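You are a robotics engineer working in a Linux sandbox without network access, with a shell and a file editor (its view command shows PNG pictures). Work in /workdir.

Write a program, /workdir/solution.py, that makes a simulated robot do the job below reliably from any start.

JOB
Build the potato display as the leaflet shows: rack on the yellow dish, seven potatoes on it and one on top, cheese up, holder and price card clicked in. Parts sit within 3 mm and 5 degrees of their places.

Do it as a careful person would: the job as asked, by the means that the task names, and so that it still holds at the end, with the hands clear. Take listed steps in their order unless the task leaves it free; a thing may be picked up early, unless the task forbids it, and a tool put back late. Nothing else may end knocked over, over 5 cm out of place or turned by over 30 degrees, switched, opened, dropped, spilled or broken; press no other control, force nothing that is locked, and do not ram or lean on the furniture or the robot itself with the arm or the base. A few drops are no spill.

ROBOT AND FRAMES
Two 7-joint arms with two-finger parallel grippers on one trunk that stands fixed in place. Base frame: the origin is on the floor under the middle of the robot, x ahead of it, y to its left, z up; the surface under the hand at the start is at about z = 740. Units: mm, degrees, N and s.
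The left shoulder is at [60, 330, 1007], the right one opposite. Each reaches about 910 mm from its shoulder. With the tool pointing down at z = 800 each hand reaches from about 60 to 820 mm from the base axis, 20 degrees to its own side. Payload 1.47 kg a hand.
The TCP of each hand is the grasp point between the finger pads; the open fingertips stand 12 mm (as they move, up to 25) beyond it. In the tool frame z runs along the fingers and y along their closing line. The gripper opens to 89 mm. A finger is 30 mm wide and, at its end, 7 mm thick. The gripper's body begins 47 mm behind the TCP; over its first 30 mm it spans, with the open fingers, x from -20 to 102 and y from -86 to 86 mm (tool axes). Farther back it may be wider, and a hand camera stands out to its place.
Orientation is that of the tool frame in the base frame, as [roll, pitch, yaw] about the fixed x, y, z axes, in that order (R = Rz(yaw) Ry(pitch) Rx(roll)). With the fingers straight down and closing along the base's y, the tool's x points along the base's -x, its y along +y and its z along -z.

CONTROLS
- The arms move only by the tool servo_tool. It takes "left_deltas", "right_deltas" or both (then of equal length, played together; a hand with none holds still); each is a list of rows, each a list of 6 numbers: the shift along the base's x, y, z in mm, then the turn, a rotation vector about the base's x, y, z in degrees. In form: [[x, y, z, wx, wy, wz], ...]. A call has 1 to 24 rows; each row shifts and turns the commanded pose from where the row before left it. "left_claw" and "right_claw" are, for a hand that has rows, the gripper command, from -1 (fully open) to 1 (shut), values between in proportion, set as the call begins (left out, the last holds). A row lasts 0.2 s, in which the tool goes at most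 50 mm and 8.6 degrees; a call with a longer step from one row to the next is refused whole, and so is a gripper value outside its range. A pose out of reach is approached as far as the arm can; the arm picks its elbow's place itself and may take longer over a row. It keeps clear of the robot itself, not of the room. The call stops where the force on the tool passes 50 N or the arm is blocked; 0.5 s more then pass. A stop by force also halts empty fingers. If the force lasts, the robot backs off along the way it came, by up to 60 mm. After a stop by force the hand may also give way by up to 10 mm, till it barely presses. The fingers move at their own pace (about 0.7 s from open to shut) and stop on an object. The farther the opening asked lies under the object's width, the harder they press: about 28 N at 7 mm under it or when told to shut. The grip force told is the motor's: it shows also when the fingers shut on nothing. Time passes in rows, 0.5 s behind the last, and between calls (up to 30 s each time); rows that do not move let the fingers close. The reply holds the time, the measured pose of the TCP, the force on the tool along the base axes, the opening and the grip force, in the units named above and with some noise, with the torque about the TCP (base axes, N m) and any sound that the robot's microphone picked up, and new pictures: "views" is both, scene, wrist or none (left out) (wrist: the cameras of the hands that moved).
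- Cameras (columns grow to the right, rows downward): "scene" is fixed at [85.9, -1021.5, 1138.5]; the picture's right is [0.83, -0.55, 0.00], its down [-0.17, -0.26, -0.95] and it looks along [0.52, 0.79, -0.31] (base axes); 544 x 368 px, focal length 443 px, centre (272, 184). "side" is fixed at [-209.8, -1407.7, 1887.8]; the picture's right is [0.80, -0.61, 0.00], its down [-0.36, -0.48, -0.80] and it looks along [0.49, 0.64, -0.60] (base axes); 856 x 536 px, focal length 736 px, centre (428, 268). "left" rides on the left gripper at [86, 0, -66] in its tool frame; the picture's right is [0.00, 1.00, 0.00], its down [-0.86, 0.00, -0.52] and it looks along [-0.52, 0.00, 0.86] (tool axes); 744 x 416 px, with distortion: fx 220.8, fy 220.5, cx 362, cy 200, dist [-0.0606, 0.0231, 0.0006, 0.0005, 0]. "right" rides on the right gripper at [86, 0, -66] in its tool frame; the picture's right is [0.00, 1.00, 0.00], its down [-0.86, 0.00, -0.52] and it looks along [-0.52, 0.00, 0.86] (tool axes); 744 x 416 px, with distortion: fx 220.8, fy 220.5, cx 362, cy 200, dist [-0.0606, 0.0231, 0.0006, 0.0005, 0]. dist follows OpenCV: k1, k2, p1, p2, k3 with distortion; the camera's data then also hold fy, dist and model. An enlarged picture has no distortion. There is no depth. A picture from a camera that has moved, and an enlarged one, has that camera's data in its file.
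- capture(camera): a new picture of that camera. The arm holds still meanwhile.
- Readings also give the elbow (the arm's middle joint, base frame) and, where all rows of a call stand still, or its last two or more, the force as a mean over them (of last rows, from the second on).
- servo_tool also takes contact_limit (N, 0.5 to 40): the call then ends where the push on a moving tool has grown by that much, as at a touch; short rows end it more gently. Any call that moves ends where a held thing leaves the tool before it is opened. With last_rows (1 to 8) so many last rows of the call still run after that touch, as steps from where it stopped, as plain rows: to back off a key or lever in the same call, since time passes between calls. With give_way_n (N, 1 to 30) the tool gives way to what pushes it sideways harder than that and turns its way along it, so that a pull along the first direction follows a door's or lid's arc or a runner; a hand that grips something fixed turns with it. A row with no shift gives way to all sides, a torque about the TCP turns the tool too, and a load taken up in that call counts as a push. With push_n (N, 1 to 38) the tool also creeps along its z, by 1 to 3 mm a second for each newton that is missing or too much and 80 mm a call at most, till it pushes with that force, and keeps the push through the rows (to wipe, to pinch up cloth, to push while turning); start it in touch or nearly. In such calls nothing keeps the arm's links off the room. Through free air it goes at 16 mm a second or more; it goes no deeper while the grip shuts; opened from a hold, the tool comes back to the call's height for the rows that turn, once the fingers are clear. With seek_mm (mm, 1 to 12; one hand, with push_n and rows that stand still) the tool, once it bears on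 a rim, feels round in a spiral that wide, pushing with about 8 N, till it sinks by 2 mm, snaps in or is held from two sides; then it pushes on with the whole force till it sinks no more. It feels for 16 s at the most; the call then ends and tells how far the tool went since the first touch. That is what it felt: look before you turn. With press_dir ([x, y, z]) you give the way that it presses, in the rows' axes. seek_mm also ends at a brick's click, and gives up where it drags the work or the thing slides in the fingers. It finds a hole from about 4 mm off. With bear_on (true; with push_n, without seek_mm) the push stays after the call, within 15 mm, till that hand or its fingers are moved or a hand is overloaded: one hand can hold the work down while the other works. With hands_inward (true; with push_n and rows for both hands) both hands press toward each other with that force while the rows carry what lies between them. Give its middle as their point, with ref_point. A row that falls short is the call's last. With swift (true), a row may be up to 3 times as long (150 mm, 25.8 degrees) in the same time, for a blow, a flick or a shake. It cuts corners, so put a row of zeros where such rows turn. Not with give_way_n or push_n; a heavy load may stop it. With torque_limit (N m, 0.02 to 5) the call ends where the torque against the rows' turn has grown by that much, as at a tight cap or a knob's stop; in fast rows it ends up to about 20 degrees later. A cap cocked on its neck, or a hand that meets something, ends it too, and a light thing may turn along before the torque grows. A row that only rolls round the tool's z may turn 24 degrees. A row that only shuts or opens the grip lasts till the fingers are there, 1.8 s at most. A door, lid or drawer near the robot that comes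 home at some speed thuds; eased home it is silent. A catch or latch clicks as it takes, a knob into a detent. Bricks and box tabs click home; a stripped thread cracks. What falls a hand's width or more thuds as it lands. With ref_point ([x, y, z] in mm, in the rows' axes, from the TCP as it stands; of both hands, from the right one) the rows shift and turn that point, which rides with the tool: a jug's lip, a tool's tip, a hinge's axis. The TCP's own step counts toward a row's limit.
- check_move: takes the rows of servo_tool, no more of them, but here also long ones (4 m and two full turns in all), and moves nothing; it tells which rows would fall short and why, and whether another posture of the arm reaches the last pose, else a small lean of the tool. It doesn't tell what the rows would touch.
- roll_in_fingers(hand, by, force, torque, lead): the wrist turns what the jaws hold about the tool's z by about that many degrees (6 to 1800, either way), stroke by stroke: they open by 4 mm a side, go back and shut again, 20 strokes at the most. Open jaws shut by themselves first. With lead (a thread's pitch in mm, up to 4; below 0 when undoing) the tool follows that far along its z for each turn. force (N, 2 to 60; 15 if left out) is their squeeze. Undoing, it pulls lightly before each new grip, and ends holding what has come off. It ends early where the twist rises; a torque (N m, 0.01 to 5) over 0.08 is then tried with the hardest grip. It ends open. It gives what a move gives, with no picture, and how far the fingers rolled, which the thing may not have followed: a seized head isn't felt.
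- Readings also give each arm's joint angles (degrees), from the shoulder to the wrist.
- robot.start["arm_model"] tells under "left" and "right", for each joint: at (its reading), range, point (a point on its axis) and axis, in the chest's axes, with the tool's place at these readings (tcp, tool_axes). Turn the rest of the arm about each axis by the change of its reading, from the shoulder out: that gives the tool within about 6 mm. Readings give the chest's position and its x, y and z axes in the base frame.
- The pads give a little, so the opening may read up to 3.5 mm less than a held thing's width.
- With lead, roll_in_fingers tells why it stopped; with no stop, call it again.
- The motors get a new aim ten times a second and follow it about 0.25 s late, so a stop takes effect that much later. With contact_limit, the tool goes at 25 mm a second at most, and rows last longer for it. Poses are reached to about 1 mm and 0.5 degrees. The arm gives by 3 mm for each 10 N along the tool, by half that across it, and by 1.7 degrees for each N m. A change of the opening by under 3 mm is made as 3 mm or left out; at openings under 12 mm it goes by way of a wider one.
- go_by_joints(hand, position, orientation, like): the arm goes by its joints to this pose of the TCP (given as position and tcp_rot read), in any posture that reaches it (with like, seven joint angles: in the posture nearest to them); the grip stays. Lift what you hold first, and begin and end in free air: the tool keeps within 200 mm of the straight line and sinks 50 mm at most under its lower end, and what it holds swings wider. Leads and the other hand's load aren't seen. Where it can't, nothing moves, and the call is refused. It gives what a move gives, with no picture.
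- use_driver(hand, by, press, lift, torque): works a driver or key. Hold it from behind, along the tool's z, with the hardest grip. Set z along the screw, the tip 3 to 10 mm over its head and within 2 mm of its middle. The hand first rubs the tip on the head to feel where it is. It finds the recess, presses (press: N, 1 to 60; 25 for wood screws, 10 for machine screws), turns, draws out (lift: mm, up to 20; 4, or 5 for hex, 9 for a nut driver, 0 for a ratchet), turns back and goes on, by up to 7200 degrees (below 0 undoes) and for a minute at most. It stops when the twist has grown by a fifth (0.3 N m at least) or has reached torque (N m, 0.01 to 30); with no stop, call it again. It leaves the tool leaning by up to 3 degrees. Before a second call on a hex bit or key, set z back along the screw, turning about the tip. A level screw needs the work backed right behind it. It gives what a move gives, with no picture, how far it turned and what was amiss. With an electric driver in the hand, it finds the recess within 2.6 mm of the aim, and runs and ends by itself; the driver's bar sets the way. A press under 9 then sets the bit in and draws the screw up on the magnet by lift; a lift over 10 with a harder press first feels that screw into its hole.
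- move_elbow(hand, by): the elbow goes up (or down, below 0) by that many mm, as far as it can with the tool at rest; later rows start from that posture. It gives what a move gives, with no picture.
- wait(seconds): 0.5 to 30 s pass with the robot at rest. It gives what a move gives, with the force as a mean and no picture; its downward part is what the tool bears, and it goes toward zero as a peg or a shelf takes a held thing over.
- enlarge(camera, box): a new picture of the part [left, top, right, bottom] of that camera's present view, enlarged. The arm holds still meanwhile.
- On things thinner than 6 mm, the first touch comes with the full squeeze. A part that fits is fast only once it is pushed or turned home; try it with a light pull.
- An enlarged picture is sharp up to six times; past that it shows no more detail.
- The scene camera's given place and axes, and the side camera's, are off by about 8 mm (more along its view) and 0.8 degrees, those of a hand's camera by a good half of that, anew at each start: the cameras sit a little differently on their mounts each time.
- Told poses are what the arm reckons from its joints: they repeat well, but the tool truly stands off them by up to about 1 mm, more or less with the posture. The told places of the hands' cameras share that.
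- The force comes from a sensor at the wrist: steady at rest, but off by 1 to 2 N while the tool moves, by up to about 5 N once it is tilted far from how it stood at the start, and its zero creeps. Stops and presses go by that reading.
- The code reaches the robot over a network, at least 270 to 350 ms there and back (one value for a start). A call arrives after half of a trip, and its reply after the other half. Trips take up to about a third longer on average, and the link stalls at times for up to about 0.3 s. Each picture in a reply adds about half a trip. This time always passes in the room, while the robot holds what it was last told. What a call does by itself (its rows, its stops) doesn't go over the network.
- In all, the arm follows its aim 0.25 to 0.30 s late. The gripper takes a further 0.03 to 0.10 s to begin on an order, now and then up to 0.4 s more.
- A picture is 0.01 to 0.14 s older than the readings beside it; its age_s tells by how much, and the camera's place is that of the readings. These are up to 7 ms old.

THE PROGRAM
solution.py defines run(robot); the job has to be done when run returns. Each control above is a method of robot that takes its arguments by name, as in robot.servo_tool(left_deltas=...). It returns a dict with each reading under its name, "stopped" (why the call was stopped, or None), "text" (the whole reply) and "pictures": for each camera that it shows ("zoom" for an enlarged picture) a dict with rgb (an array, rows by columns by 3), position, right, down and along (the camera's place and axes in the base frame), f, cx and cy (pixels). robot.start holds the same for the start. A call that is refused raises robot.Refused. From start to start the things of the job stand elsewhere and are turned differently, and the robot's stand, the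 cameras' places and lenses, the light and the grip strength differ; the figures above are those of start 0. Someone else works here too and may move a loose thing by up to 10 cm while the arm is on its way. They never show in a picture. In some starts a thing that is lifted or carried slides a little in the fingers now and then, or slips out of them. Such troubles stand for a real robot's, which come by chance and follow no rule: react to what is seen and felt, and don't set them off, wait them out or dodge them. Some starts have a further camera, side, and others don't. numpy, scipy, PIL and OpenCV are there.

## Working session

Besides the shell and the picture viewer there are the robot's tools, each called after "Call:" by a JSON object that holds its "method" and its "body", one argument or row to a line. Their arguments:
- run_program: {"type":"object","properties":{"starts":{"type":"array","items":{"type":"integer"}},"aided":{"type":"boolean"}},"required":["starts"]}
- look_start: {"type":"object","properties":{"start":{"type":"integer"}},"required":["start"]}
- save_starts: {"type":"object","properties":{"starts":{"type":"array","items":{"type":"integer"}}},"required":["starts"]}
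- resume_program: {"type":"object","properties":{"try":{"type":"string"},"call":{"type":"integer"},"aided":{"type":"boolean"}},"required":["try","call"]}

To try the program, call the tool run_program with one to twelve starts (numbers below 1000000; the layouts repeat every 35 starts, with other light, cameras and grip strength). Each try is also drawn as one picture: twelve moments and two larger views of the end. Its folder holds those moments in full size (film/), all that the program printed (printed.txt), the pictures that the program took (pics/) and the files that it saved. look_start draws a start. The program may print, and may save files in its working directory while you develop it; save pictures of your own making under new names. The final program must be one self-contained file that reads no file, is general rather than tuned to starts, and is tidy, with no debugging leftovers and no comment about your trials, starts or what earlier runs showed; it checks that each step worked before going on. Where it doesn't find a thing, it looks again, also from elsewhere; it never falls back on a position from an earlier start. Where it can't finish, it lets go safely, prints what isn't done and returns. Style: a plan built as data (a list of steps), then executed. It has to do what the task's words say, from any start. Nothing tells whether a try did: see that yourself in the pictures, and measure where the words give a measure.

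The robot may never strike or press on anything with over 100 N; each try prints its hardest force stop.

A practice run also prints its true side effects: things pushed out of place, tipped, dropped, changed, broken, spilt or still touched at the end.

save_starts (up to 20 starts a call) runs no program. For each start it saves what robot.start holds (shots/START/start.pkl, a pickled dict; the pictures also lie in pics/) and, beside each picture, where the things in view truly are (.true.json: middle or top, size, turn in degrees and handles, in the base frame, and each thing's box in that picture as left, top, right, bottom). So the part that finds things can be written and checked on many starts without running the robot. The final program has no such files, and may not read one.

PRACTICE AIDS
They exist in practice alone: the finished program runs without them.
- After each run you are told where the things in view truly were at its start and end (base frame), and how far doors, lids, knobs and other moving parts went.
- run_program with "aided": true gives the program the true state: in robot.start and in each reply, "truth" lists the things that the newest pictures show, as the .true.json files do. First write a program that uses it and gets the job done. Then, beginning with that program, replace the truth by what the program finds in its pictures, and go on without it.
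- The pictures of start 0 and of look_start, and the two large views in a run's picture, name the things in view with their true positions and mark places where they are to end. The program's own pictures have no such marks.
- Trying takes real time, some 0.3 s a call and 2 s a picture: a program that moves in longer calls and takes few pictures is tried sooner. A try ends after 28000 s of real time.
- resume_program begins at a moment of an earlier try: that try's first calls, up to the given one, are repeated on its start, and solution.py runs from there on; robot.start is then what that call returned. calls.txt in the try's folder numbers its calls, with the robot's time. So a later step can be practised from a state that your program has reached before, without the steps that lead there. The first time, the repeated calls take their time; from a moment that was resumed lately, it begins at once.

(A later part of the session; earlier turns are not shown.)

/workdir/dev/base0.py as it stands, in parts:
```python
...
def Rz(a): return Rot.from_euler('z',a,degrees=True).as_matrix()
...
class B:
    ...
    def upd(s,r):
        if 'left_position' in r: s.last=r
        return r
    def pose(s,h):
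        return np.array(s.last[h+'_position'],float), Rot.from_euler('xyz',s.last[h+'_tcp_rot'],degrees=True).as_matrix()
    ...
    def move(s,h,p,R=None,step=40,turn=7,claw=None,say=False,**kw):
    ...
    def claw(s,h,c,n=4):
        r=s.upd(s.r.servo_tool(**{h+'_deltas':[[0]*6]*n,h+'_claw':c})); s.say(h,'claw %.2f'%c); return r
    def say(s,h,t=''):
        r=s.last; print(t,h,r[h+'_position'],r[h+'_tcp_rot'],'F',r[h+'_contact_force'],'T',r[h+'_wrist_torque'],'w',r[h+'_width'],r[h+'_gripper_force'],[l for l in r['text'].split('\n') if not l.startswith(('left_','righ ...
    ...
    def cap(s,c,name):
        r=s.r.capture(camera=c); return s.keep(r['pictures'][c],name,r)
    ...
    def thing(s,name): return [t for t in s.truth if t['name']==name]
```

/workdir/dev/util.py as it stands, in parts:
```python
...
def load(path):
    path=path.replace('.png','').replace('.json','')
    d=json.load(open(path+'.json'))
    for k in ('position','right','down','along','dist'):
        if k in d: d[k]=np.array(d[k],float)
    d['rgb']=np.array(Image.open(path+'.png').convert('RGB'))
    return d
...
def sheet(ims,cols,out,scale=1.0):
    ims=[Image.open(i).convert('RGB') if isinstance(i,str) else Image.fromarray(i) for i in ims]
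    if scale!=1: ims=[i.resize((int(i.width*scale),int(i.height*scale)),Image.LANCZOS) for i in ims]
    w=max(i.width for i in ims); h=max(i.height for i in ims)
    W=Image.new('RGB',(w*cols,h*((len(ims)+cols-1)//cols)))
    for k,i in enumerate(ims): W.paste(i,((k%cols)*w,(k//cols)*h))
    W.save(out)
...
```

View /workdir/pics/a.png

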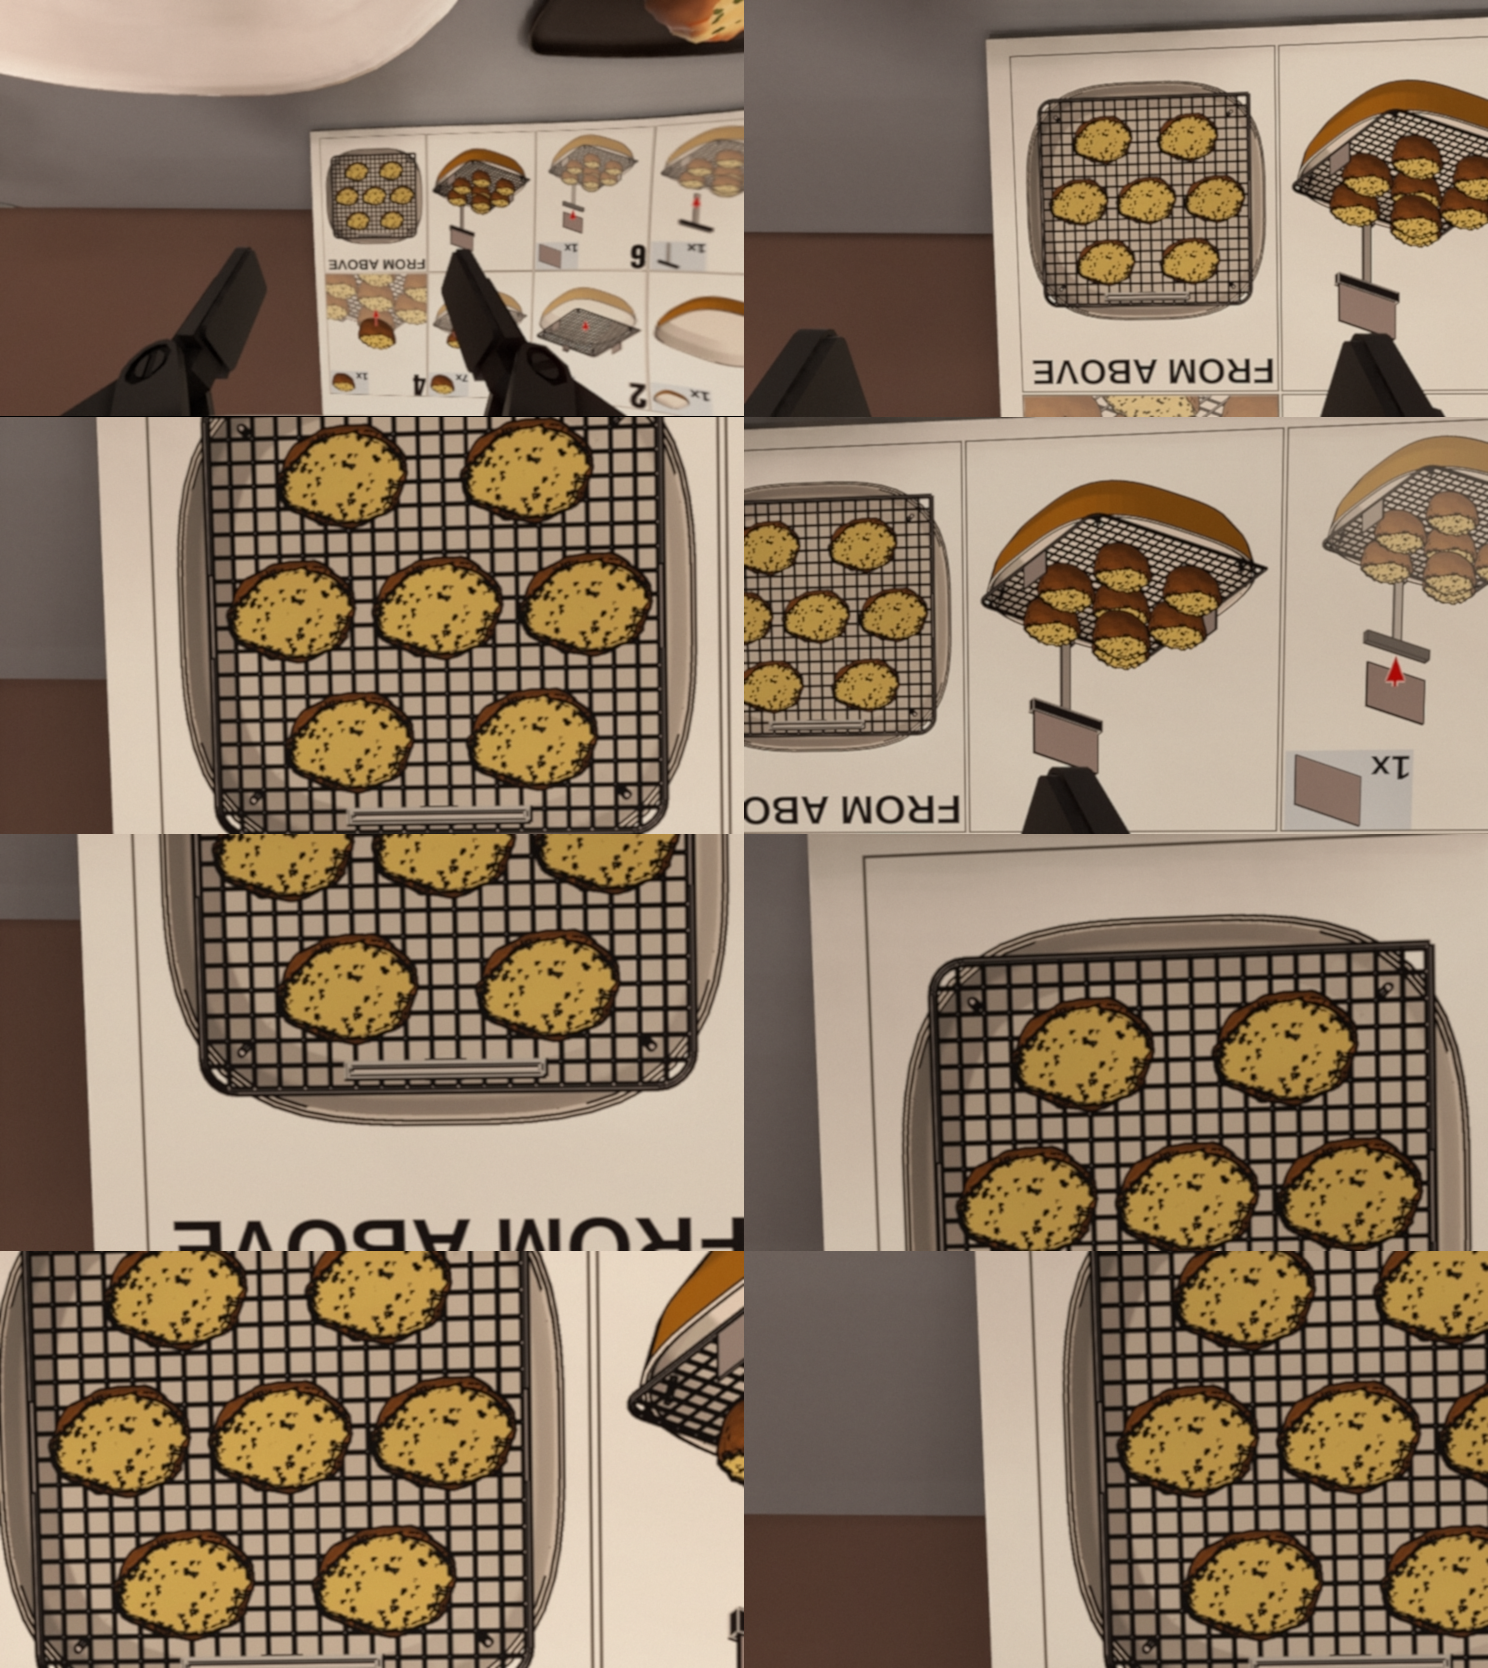

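View /workdir/pics/b.png

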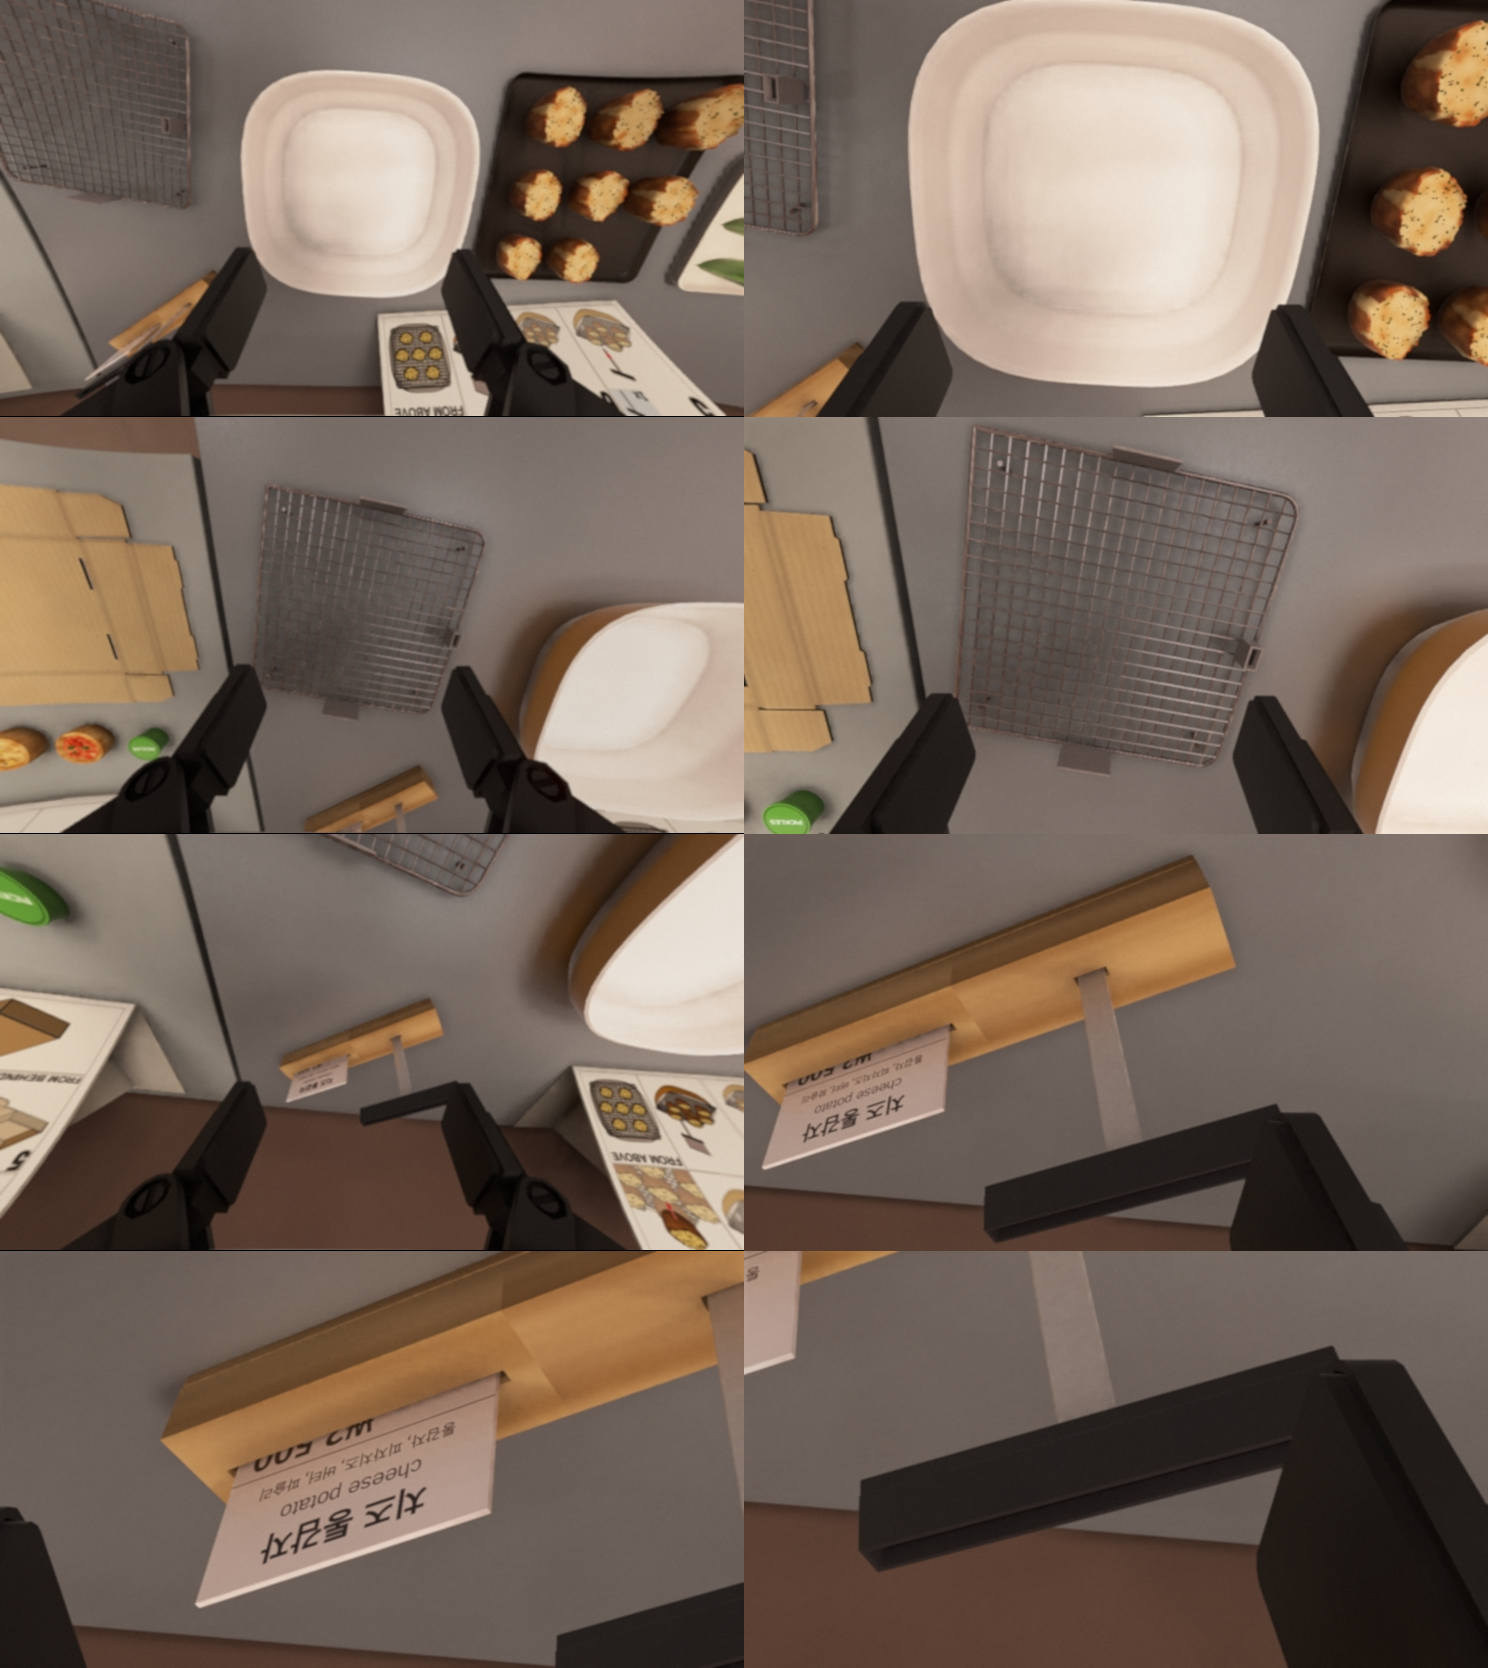

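View /workdir/pics/c.png

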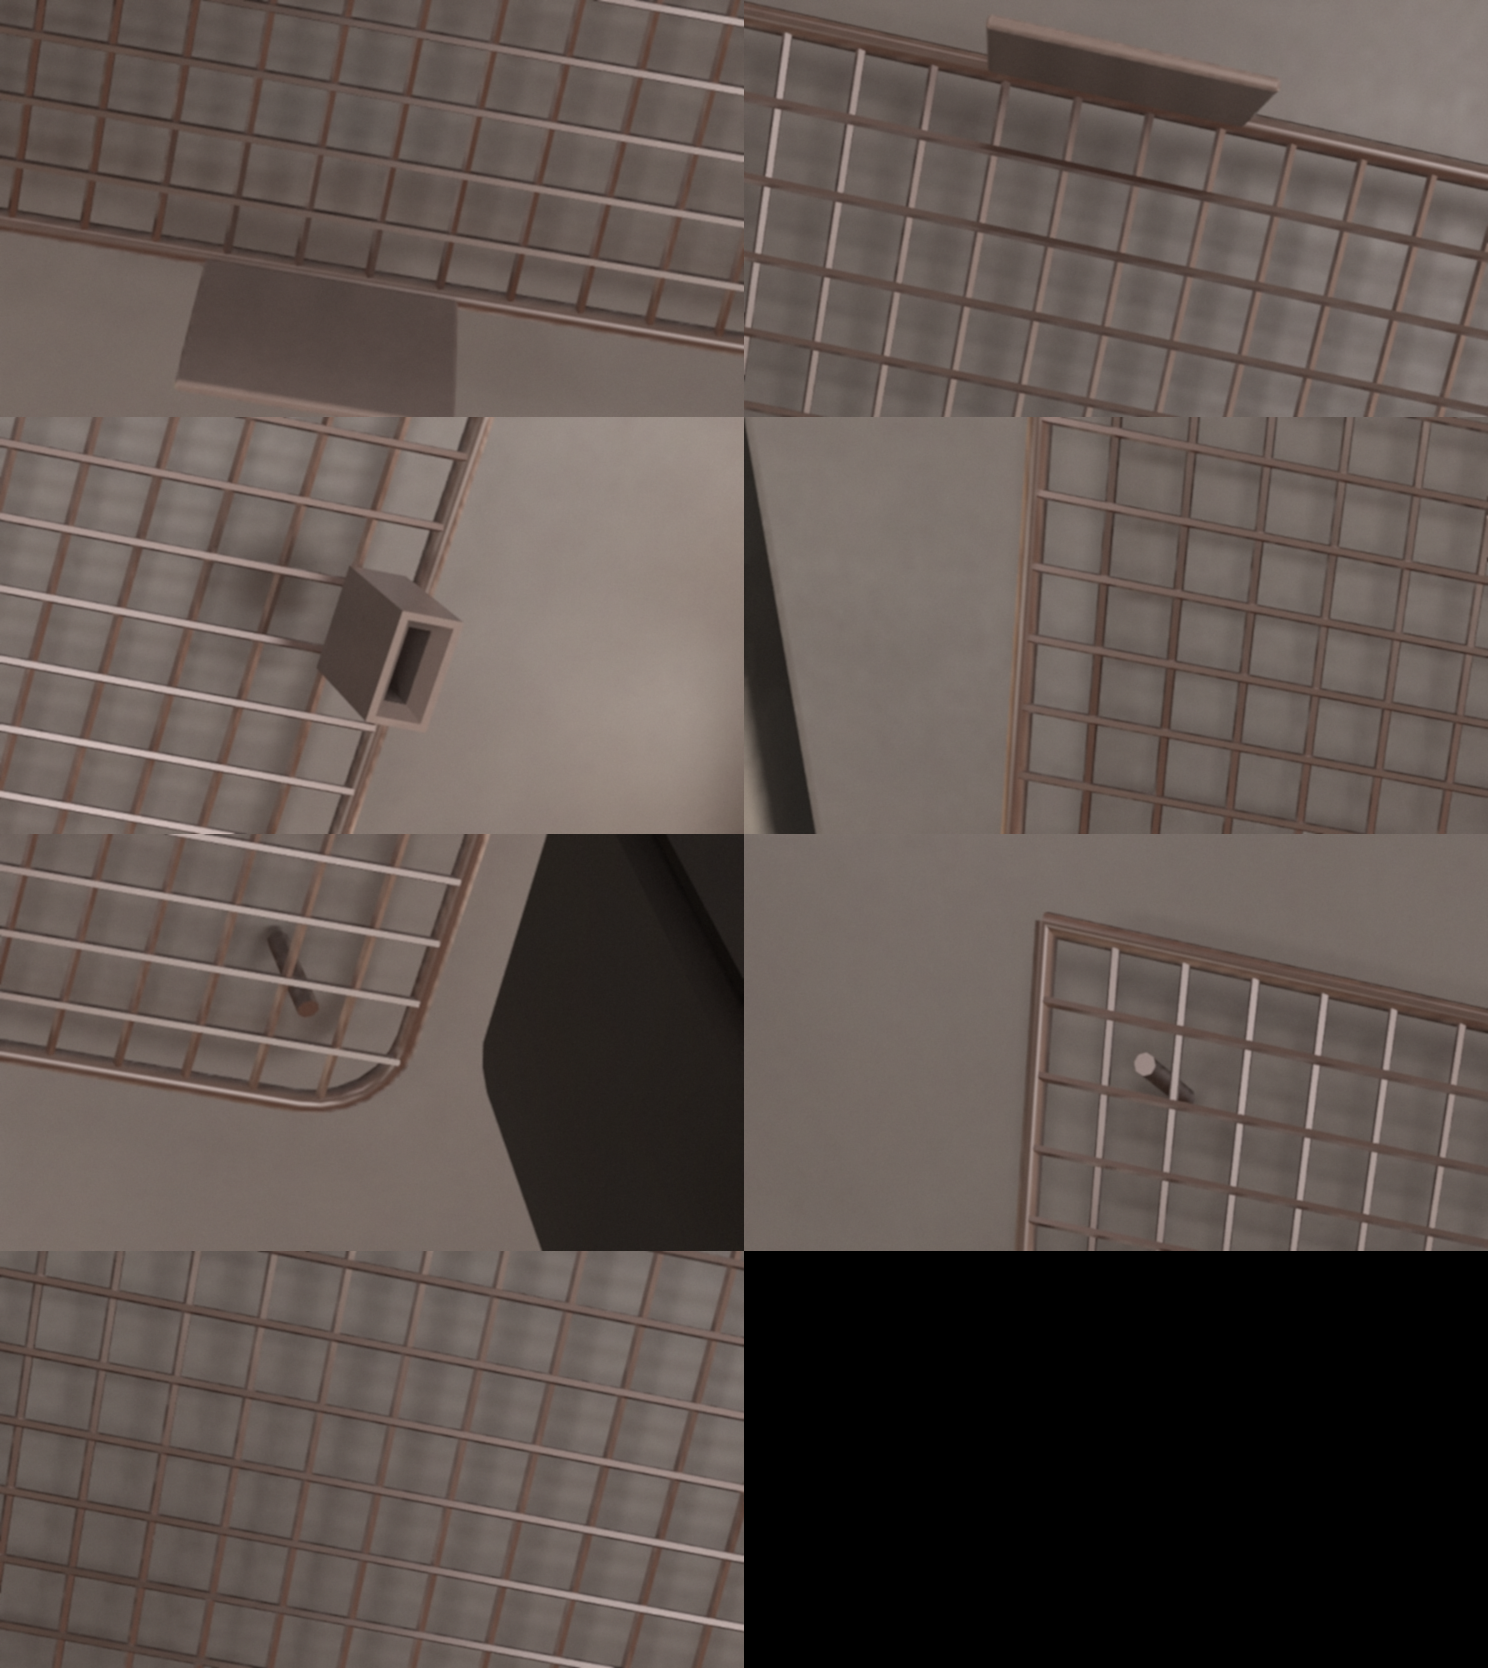

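```bash
cd /workdir; cat > dev/e2.py <<'EOF'
def tool(psi,tilt=0,az=0):
    ax=np.array([-np.sin(np.radians(az)),np.cos(np.radians(az)),0])
    return Rot.from_rotvec(-tilt*ax,degrees=True).as_matrix()@Rz(psi)@np.diag([1.,-1,-1])
def eul(R): return [float(x) for x in Rot.from_matrix(R).as_euler('xyz',degrees=True)]
def tr(b,names=('potato rack','square yellow dish')):
    r=b.r.capture(camera='side')
    for t in r['truth']:
        if t['name'] in names: print('   T',t)
    return r
def run(robot):
    b=B(robot); h='right'
    k=b.thing('potato rack')[0]; d=b.thing('square yellow dish')[0]
    tab=np.array(k['centre'])+Rz(k['yaw'])@[117,0,0]
    b.move(h,[tab[0],tab[1],900],tool(k['yaw']+90),claw=0.3,say=True)
    b.cap(h,'a0')
    b.move(h,[tab[0],tab[1],785],step=20,say=True)
    b.cap(h,'a1')
    b.claw(h,1)
    b.cap(h,'a2')
    b.move(h,[tab[0],tab[1],800],step=5,say=True); tr(b)
    b.move(h,[tab[0],tab[1],880],step=10,say=True); tr(b)
    b.cap(h,'a3'); b.cap('scene','a4')
    b.upd(robot.wait(seconds=5)); b.say(h); tr(b)
    tab=np.array(d['centre'])+Rz(d['yaw'])@[117,0,0]
    b.move(h,[tab[0],tab[1],880],tool(d['yaw']+90),step=20,turn=5,say=True); tr(b)
    b.cap(h,'a5'); b.cap('scene','a6')
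    b.move(h,[tab[0],tab[1],825],step=4,contact_limit=4,say=True); tr(b)
    b.cap(h,'a7'); b.cap('scene','a8')
    b.claw(h,0.3); tr(b)
    b.move(h,[tab[0],tab[1],950],step=20,say=True); tr(b)
    b.cap(h,'a9')
EOF
cat dev/base0.py dev/e2.py > solution.py
```

```text
(no output)
```

Call:
{"method": "run_program", "body": {
  "starts": [0],
  "aided": true
}}

```text
start 0: the program ran to its end; ended at 41 s after 27 calls; force stops 0; side effects: none; picture: runs/004_start0/film.png
truly, at the start (base frame, mm): square yellow dish middle [575.0, -186.0, 776.0], turned -93.0 degrees; potato rack middle [471.0, -529.0, 765.0], turned -11.0 degrees; cheese potato middle [476.0, 61.0, 764.0], turned -179.0 degrees; cheese potato middle [479.0, 146.0, 764.0], turned 174.0 degrees; cheese potato middle [480.0, 229.0, 764.0], turned -1.0 degrees; cheese potato middle [574.0, 57.0, 764.0], turned 178.0 degrees; cheese potato middle [575.0, 140.0, 764.0], turned -6.0 degrees; cheese potato middle [580.0, 229.0, 764.0], turned -177.0 degrees; cheese potato middle [670.0, 50.0, 764.0], turned 2.0 degrees; cheese potato middle [675.0, 139.0, 764.0], turned 176.0 degrees; card holder middle [769.0, -467.0, 811.0], turned -55.0 degrees; cheese potato price card middle [836.0, -561.0, 781.0], turned -55.0 degrees; dark baking tray middle [576.0, 141.0, 746.0], turned -92.0 degrees; uncapped kale pouch middle [557.0, 400.0, 806.0], turned -87.0 degrees; uncapped kale pouch middle [627.0, 400.0, 806.0], turned -92.0 degrees; uncapped kale pouch middle [697.0, 400.0, 806.0], turned -89.0 degrees
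truly, at the end (base frame, mm): square yellow dish middle [575.0, -186.0, 776.0], turned -93.0 degrees; potato rack middle [577.0, -186.0, 820.0], turned -93.0 degrees; cheese potato middle [476.0, 61.0, 764.0], turned -179.0 degrees; cheese potato middle [479.0, 146.0, 764.0], turned 174.0 degrees; cheese potato middle [480.0, 229.0, 764.0], turned -1.0 degrees; cheese potato middle [574.0, 57.0, 764.0], turned 178.0 degrees; cheese potato middle [575.0, 140.0, 764.0], turned -6.0 degrees; cheese potato middle [580.0, 229.0, 764.0], turned -177.0 degrees; cheese potato middle [670.0, 50.0, 764.0], turned 2.0 degrees; cheese potato middle [675.0, 139.0, 764.0], turned 176.0 degrees; card holder middle [769.0, -467.0, 811.0], turned -55.0 degrees; cheese potato price card middle [836.0, -561.0, 781.0], turned -55.0 degrees; dark baking tray middle [576.0, 141.0, 746.0], turned -92.0 degrees; uncapped kale pouch middle [557.0, 400.0, 806.0], turned -87.0 degrees; slotted block middle [803.0, -513.0, 754.0], turned -55.0 degrees; uncapped kale pouch middle [627.0, 400.0, 806.0], turned -92.0 degrees
truly, parts that move: pizza box inner wall turns from 90 (shut) to 0 (open) degrees: 0 at the start, 0 to 0 on the way, 0 at the end; pizza box wall top turns from 90 (shut) to 0 (open) degrees: -0 at the start, -0 to -0 on the way, -0 at the end; pizza box left front ear turns from 90 (shut) to 0 (open) degrees: -0 at the start, -0 to -0 on the way, -0 at the end
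.0], 'yaw': -11.0, 'tilt': 1, 'foot_top_z': [831.0, 885.0]}
move right [ 568.9 -302.8  880. ] -> [ 569.2 -302.8  880.1] err 0.3 0.5 F [0.2, -0.1, -1.5] T [-0.16, 0.03, 0.01] w 2.0 23.7 [70.0, 46.9, -81.5, 111.5, 50.2, 69.5, -28.0] ["right joints allow a turn about the tool's z of: [210.0, -170.0]"]
   T {'name': 'square yellow dish', 'centre': [575.0, -186.0, 776.0], 'size': [270.0, 270.0, 71.0], 'yaw': -93.0, 'tilt': 0, 'foot_top_z': [740.0, 811.0]}
   T {'name': 'potato rack', 'centre': [576.0, -186.0, 858.0], 'size': [237.0, 235.0, 51.0], 'yaw': -93.0, 'tilt': 1, 'foot_top_z': [831.0, 885.0]}
STOP stopped in row 12 (right hand): the force on the tool changed by as much as was asked; the commanded pose now lies on the row's line, as far along as the tool got
move right [ 568.9 -302.8  825. ] -> [ 570.  -302.9  840.5] err 15.5 0.8 F [0.5, 0.0, 1.5] T [-0.04, 0.26, -0.04] w 2.0 23.7 [67.4, 48.4, -76.2, 113.5, 53.7, 64.8, -29.3] ["right joints allow a turn about the tool's z of: [210.0, -170.0]", "stopped in row 12 (right hand): the force on the tool changed by as much as was asked; the commanded pose now lies on the row's line, as far along as the tool got"]
   T {'name': 'square yellow dish', 'centre': [575.0, -186.0, 776.0], 'size': [270.0, 270.0, 71.0], 'yaw': -93.0, 'tilt': 0, 'foot_top_z': [740.0, 811.0]}
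   T {'name': 'potato rack', 'centre': [578.0, -186.0, 820.0], 'size': [237.0, 235.0, 51.0], 'yaw': -93.0, 'tilt': 0, 'foot_top_z': [795.0, 845.0]}
claw 0.30 right [569.9, -302.9, 840.5] [-179.7, -0.1, -3.1] F [0.3, 0.0, 0.2] T [0.0, 0.04, 0.0] w 30.8 0.0 ["right joints allow a turn about the tool's z of: [210.0, -170.0]"]
   T {'name': 'square yellow dish', 'centre': [575.0, -186.0, 776.0], 'size': [270.0, 270.0, 71.0], 'yaw': -93.0, 'tilt': 0, 'foot_top_z': [740.0, 811.0]}
   T {'name': 'potato rack', 'centre': [577.0, -186.0, 820.0], 'size': [237.0, 235.0, 51.0], 'yaw': -93.0, 'tilt': 0, 'foot_top_z': [795.0, 845.0]}
move right [ 568.9 -302.8  950. ] -> [ 567.8 -303.   949.9] err 1.1 0.0 F [0.3, 0.3, 0.0] T [-0.03, 0.03, 0.0] w 30.8 0.0 [72.9, 41.6, -88.0, 107.1, 43.4, 75.9, -24.2] ["right joints allow a turn about the tool's z of: [210.0, -170.0]"]
   T {'name': 'square yellow dish', 'centre': [575.0, -186.0, 776.0], 'size': [270.0, 270.0, 71.0], 'yaw': -93.0, 'tilt': 0, 'foot_top_z': [740.0, 811.0]}
   T {'name': 'potato rack', 'centre': [577.0, -186.0, 820.0], 'size': [237.0, 235.0, 51.0], 'yaw': -93.0, 'tilt': 0, 'foot_top_z': [795.0, 845.0]}
```

```bash
cd /workdir/dev; head -20 ../runs/004_start0/printed.txt | cut -c1-260; python3 -c "
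from util import *
d='../runs/004_start0/'
sheet([d+'a%d.png'%n for n in [1,2,3,4,5,7,8,9]],2,'../pics/a.png')
"
```

```text
move right [ 585.9 -551.3  900. ] -> [ 585.5 -551.7  899.2] err 1.0 0.1 F [0.0, -0.2, 0.2] T [0.02, 0.0, 0.01] w 30.8 0.0 [25.6, 39.0, -62.1, 96.5, 36.9, 67.7, -125.0] ["right joints allow a turn about the tool's z of: [310.0, -60.0]"]
move right [ 585.9 -551.3  785. ] -> [ 585.8 -550.9  785.4] err 0.6 0.1 F [-0.1, 0.1, -0.1] T [-0.02, -0.02, -0.01] w 30.8 0.1 [20.8, 47.5, -52.7, 101.0, 45.4, 55.5, -129.7] ["right joints allow a turn about the tool's z of: [310.0, -110.0]"]
claw 1.00 right [585.6, -550.7, 785.4] [-179.9, 0.0, 79.1] F [0.1, 0.1, 0.1] T [-0.07, 0.04, 0.07] w 2.0 25.1 ["right joints allow a turn about the tool's z of: [310.0, -110.0]"]
move right [ 585.9 -551.3  800. ] -> [ 586.2 -551.2  799.6] err 0.5 0.4 F [0.3, 0.0, -1.7] T [-0.04, -0.16, -0.01] w 2.0 24.4 [21.4, 45.9, -53.7, 101.0, 44.1, 56.4, -129.1] ["right joints allow a turn about the tool's z of: [310.0, -110.0]"]
   T {'name': 'square yellow dish', 'centre': [575.0, -186.0, 776.0], 'size': [270.0, 270.0, 71.0], 'yaw': -93.0, 'tilt': 0, 'foot_top_z': [740.0, 811.0]}
   T {'name': 'potato rack', 'centre': [471.0, -528.0, 778.0], 'size': [237.0, 235.0, 51.0], 'yaw': -11.0, 'tilt': 1, 'foot_top_z': [751.0, 805.0]}
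move right [ 585.9 -551.3  880. ] -> [ 586.8 -551.3  880. ] err 0.9 0.2 F [0.3, -0.1, -1.7] T [-0.03, -0.16, 0.0] w 2.0 24.7 [24.9, 40.3, -60.6, 97.7, 38.4, 65.4, -125.8] ["right joints allow a turn about the tool's z of: [310.0, -60.0]"]
   T {'name': 'square yellow dish', 'centre': [575.0, -186.0, 776.0], 'size': [270.0, 270.0, 71.0], 'yaw': -93.0, 'tilt': 0, 'foot_top_z': [740.0, 811.0]}
   T {'name': 'potato rack', 'centre': [471.0, -527.0, 858.0], 'size': [237.0, 235.0, 51.0], 'yaw': -11.0, 'tilt': 1, 'foot_top_z': [831.0, 885.0]}
 right [586.5, -551.2, 880.3] [179.9, -0.1, 78.9] F [0.1, 0.0, -1.5] T [-0.03, -0.18, -0.01] w 2.0 24.4 []
   T {'name': 'square yellow dish', 'centre': [575.0, -186.0, 776.0], 'size': [270.0, 270.0, 71.0], 'yaw': -93.0, 'tilt': 0, 'foot_top_z': [740.0, 811.0]}
   T {'name': 'potato rack', 'centre': [471.0, -528.0, 858.0], 'size': [237.0, 235.0, 51.0], 'yaw': -11.0, 'tilt': 1, 'foot_top_z': [831.0, 885.0]}
move right [ 568.9 -302.8  880. ] -> [ 569.2 -302.8  880.1] err 0.3 0.5 F [0.2, -0.1, -1.5] T [-0.16, 0.03, 0.01] w 2.0 23.7 [70.0, 46.9, -81.5, 111.5, 50.2, 69.5, -28.0] ["right joints allow a turn about the tool's z of: [210.0, -170.0]"]
   T {'name': 'square yellow dish', 'centre': [575.0, -186.0, 776.0], 'size': [270.0, 270.0, 71.0], 'yaw': -93.0, 'tilt': 0, 'foot_top_z': [740.0, 811.0]}
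   T {'name': 'potato rack', 'centre': [576.0, -186.0, 858.0], 'size': [237.0, 235.0, 51.0], 'yaw': -93.0, 'tilt': 1, 'foot_top_z': [831.0, 885.0]}
STOP stopped in row 12 (right hand): the force on the tool changed by as much as was asked; the commanded pose now lies on the row's line, as far along as the tool got
move right [ 568.9 -302.8  825. ] -> [ 570.  -302.9  840.5] err 15.5 0.8 F [0.5, 0.0, 1.5] T [-0.04, 0.26, -0.04] w 2.0 23.7 [67.4, 48.4, -76.2, 113.5, 53.7, 64.8, -29.3] ["right joints allow a turn about the tool's z of: [210.0, -170.0]", "stopped in row 12 (
   T {'name': 'square yellow dish', 'centre': [575.0, -186.0, 776.0], 'size': [270.0, 270.0, 71.0], 'yaw': -93.0, 'tilt': 0, 'foot_top_z': [740.0, 811.0]}
   T {'name': 'potato rack', 'centre': [578.0, -186.0, 820.0], 'size': [237.0, 235.0, 51.0], 'yaw': -93.0, 'tilt': 0, 'foot_top_z': [795.0, 845.0]}
claw 0.30 right [569.9, -302.9, 840.5] [-179.7, -0.1, -3.1] F [0.3, 0.0, 0.2] T [0.0, 0.04, 0.0] w 30.8 0.0 ["right joints allow a turn about the tool's z of: [210.0, -170.0]"]
```

View /workdir/pics/a.png

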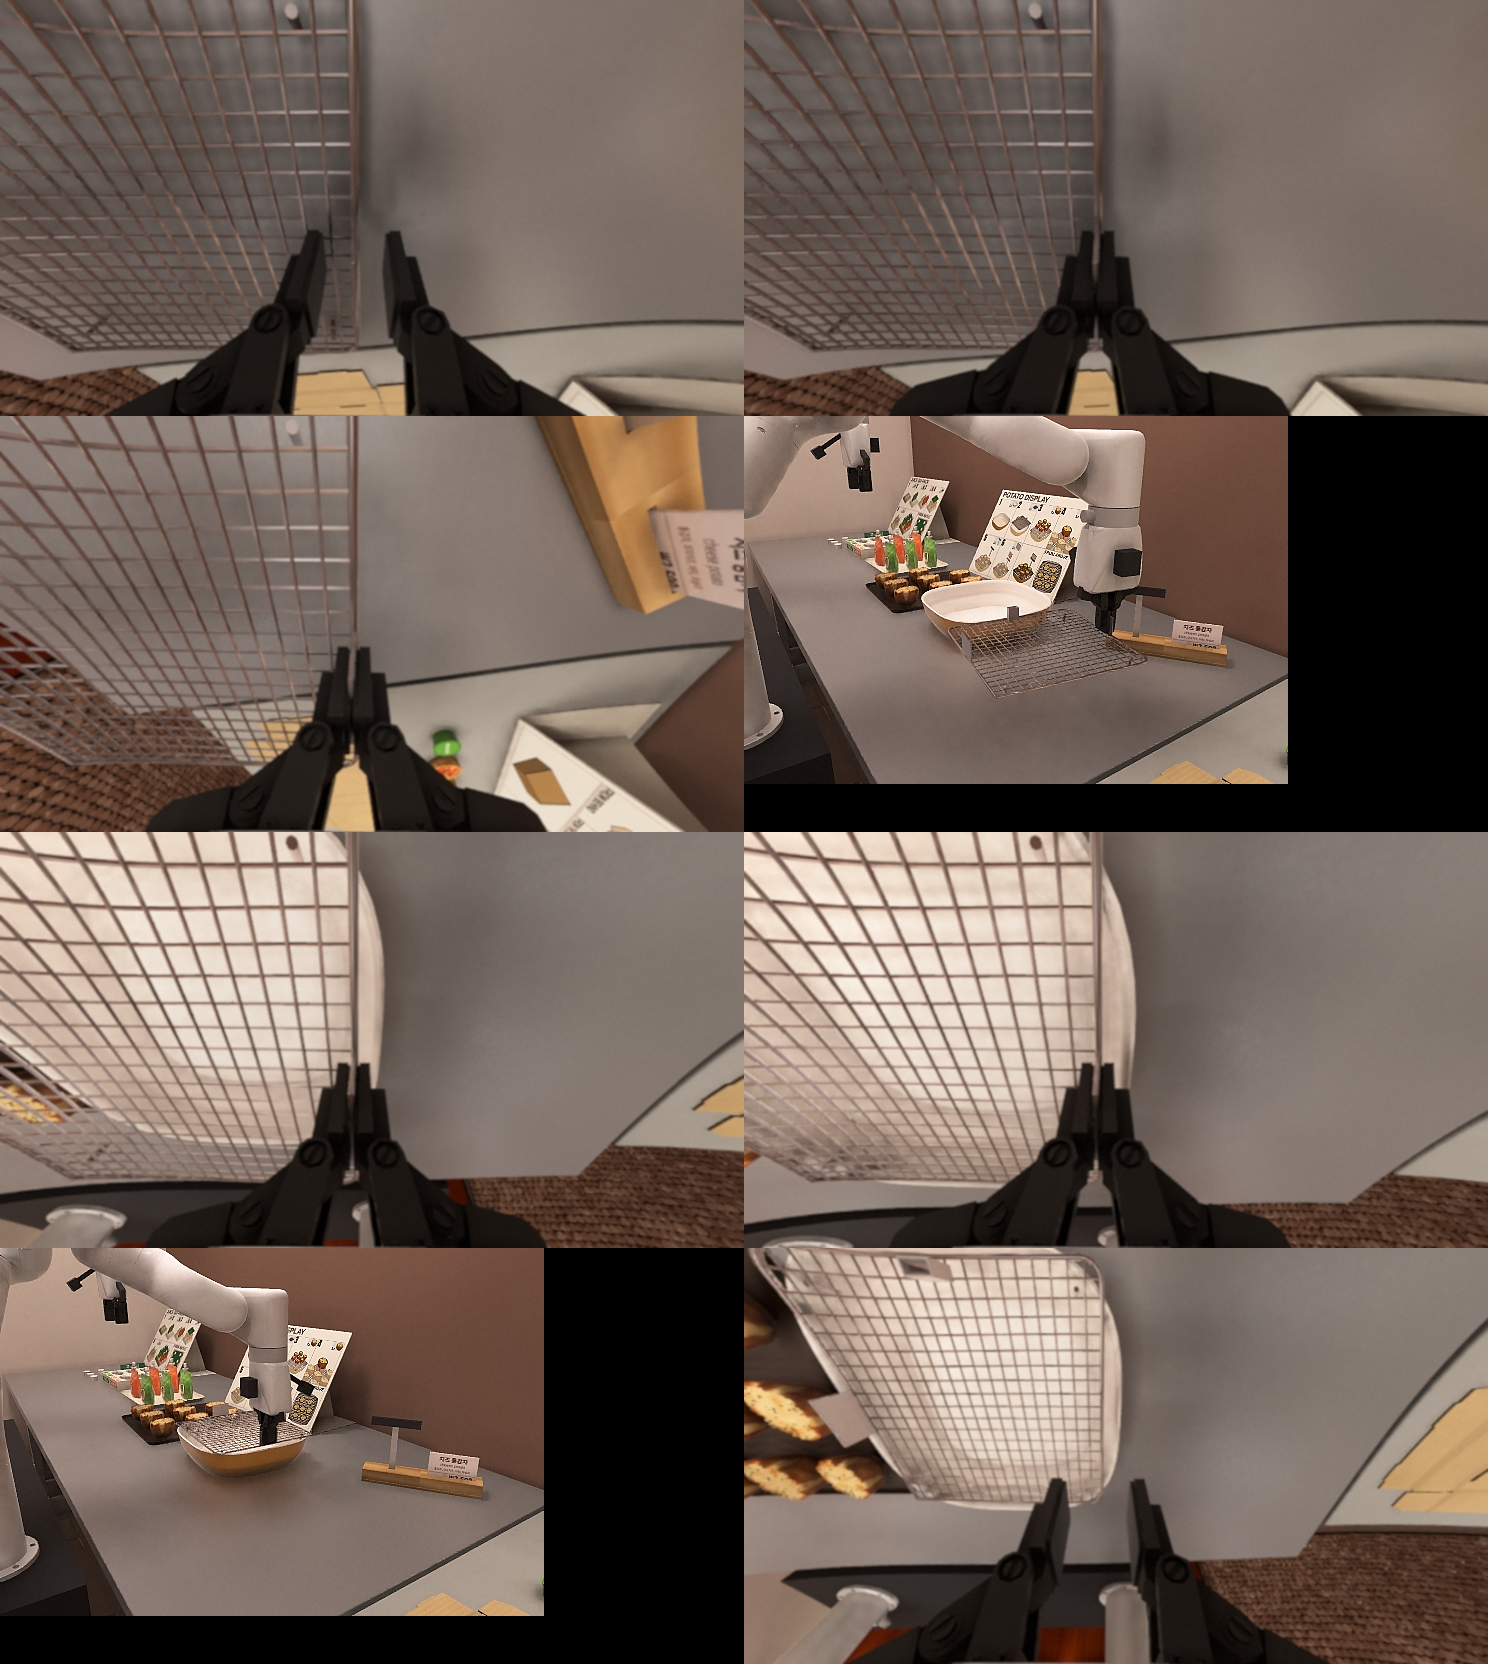

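```bash
cd /workdir; cat > dev/kin.py <<'EOF'
import numpy as np, pickle
from scipy.spatial.transform import Rotation as Rot
from scipy.optimize import least_squares
def Rz(a): return Rot.from_euler('z',a,degrees=True).as_matrix()
def tool(psi,tilt=0,az=0):
    ax=np.array([-np.sin(np.radians(az)),np.cos(np.radians(az)),0])
    return Rot.from_rotvec(-tilt*ax,degrees=True).as_matrix()@Rz(psi)@np.diag([1.,-1,-1])
class Arm:
    def __init__(s,start,h):
        m=start['arm_model'][h]; s.at=np.array(m['at']); s.rng=np.array(m['range']); s.pt=np.array(m['point'])+start['chest position']; s.ax=np.array(m['axis']); s.ax/=np.linalg.norm(s.ax,axis=1)[:,None]
        s.tcp=np.array(m['tcp'])+start['chest position']; s.R=np.array(m['tool_axes']).T
    def fk(s,q):
        R=np.eye(3); t=np.zeros(3); P=[];A=[]
        for i in range(7):
            P.append(R@s.pt[i]+t); A.append(R@s.ax[i])
            Q=Rot.from_rotvec(s.ax[i]*(q[i]-s.at[i]),degrees=True).as_matrix()
            t=t+R@(s.pt[i]-Q@s.pt[i]); R=R@Q
        return R@s.tcp+t,R@s.R,np.array(P),np.array(A)
EOF
cd dev; python3 -c "
from kin import *
st=pickle.load(open('../shots/0/start.pkl','rb'))
np.set_printoptions(precision=2,suppress=True)
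for h in ('right','left'):
    a=Arm(st,h)
    p,R,P,A=a.fk(np.zeros(7)); print(p);print(R);print(P);print(A)
a=Arm(st,'right')
print(a.fk([67.4, 48.4, -76.2, 113.5, 53.7, 64.8, -29.3])[:2])
print(a.fk([-57.5, 82.8, 108.3, 69.1, -89.7, 103.1, -175.6])[:2])
"
cat > e3.py <<'EOF'
def tool(psi,tilt=0,az=0):
    ax=np.array([-np.sin(np.radians(az)),np.cos(np.radians(az)),0])
    return Rot.from_rotvec(-tilt*ax,degrees=True).as_matrix()@Rz(psi)@np.diag([1.,-1,-1])
def tr(b,names=('potato rack','square yellow dish','card holder','slotted block','cheese potato price card'),cam='side'):
    r=b.r.capture(camera=cam)
    for t in r['truth']:
        if t['name'] in names: print('   T',t['name'],t['centre'],t['yaw'],t['tilt'],t['foot_top_z'],t['size'])
    return r
def run(robot):
    b=B(robot); h='right'
    c=np.array([769.,-467,811]); yaw=-55; n=yaw+90
    N=Rz(n)@[1,0,0]
    R=tool(n,45,n); z=R[:,2]
    g=np.array([c[0],c[1],825])
    b.move(h,[600,-480,960],tool(n),say=True)
    b.move(h,g-80*z,R,claw=0.0,say=True)
    b.cap(h,'a0')
    b.move(h,g-10*z,R,step=15,say=True)
    b.cap(h,'a1')
    b.claw(h,1); tr(b,cam='right')
    b.cap(h,'a2')
    for k in range(1,4):
        b.move(h,g-10*z-N*10*k,R,step=3,contact_limit=8,say=True); tr(b,cam='right')
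    b.cap(h,'a3');b.cap('scene','a4')
    p=b.pose(h)[0]
    b.move(h,p+[0,0,40],R,step=4,contact_limit=8,say=True); tr(b,cam='right')
    b.cap(h,'a5');b.cap('scene','a6')
EOF
cat base0.py e3.py > ../solution.py
```

```text
[ -41.14 -330.01 1889.24]
[[-1. -0. -0.]
 [ 0. -1. -0.]
 [-0. -0.  1.]]
[[  60.   -330.   1007.  ]
 [  60.   -330.   1007.  ]
 [  59.96 -330.   1299.96]
 [ 112.5  -330.03 1299.99]
 [  34.94 -330.   1642.45]
 [  34.94 -330.   1642.45]
 [ -41.1  -330.   1739.44]]
[[ 0.  0.  1.]
 [ 0.  1.  0.]
 [-0.  0.  1.]
 [ 0.  1. -0.]
 [-0.  0.  1.]
 [ 0.  1. -0.]
 [-0. -0.  1.]]
[ -41.01  329.97 1889.25]
[[-1. -0. -0.]
 [ 0. -1. -0.]
 [-0. -0.  1.]]
[[  60.    330.   1007.  ]
 [  60.    330.   1007.  ]
 [  60.03  329.98 1300.03]
 [ 112.45  330.03 1299.98]
 [  34.9   330.04 1642.53]
 [  34.9   330.04 1642.53]
 [ -41.06  329.97 1739.45]]
[[ 0.  0. -1.]
 [ 0.  1.  0.]
 [ 0. -0. -1.]
 [ 0.  1.  0.]
 [ 0.  0. -1.]
 [ 0.  1.  0.]
 [ 0.  0. -1.]]
(array([ 570.04, -302.89,  840.18]), array([[ 1.  , -0.05, -0.  ],
       [-0.05, -1.  ,  0.  ],
       [-0.  , -0.  , -1.  ]]))
(array([ 689.73, -528.  ,  939.01]), array([[-0.98, -0.15,  0.11],
       [-0.14,  0.99,  0.02],
       [-0.11,  0.01, -0.99]]))
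```

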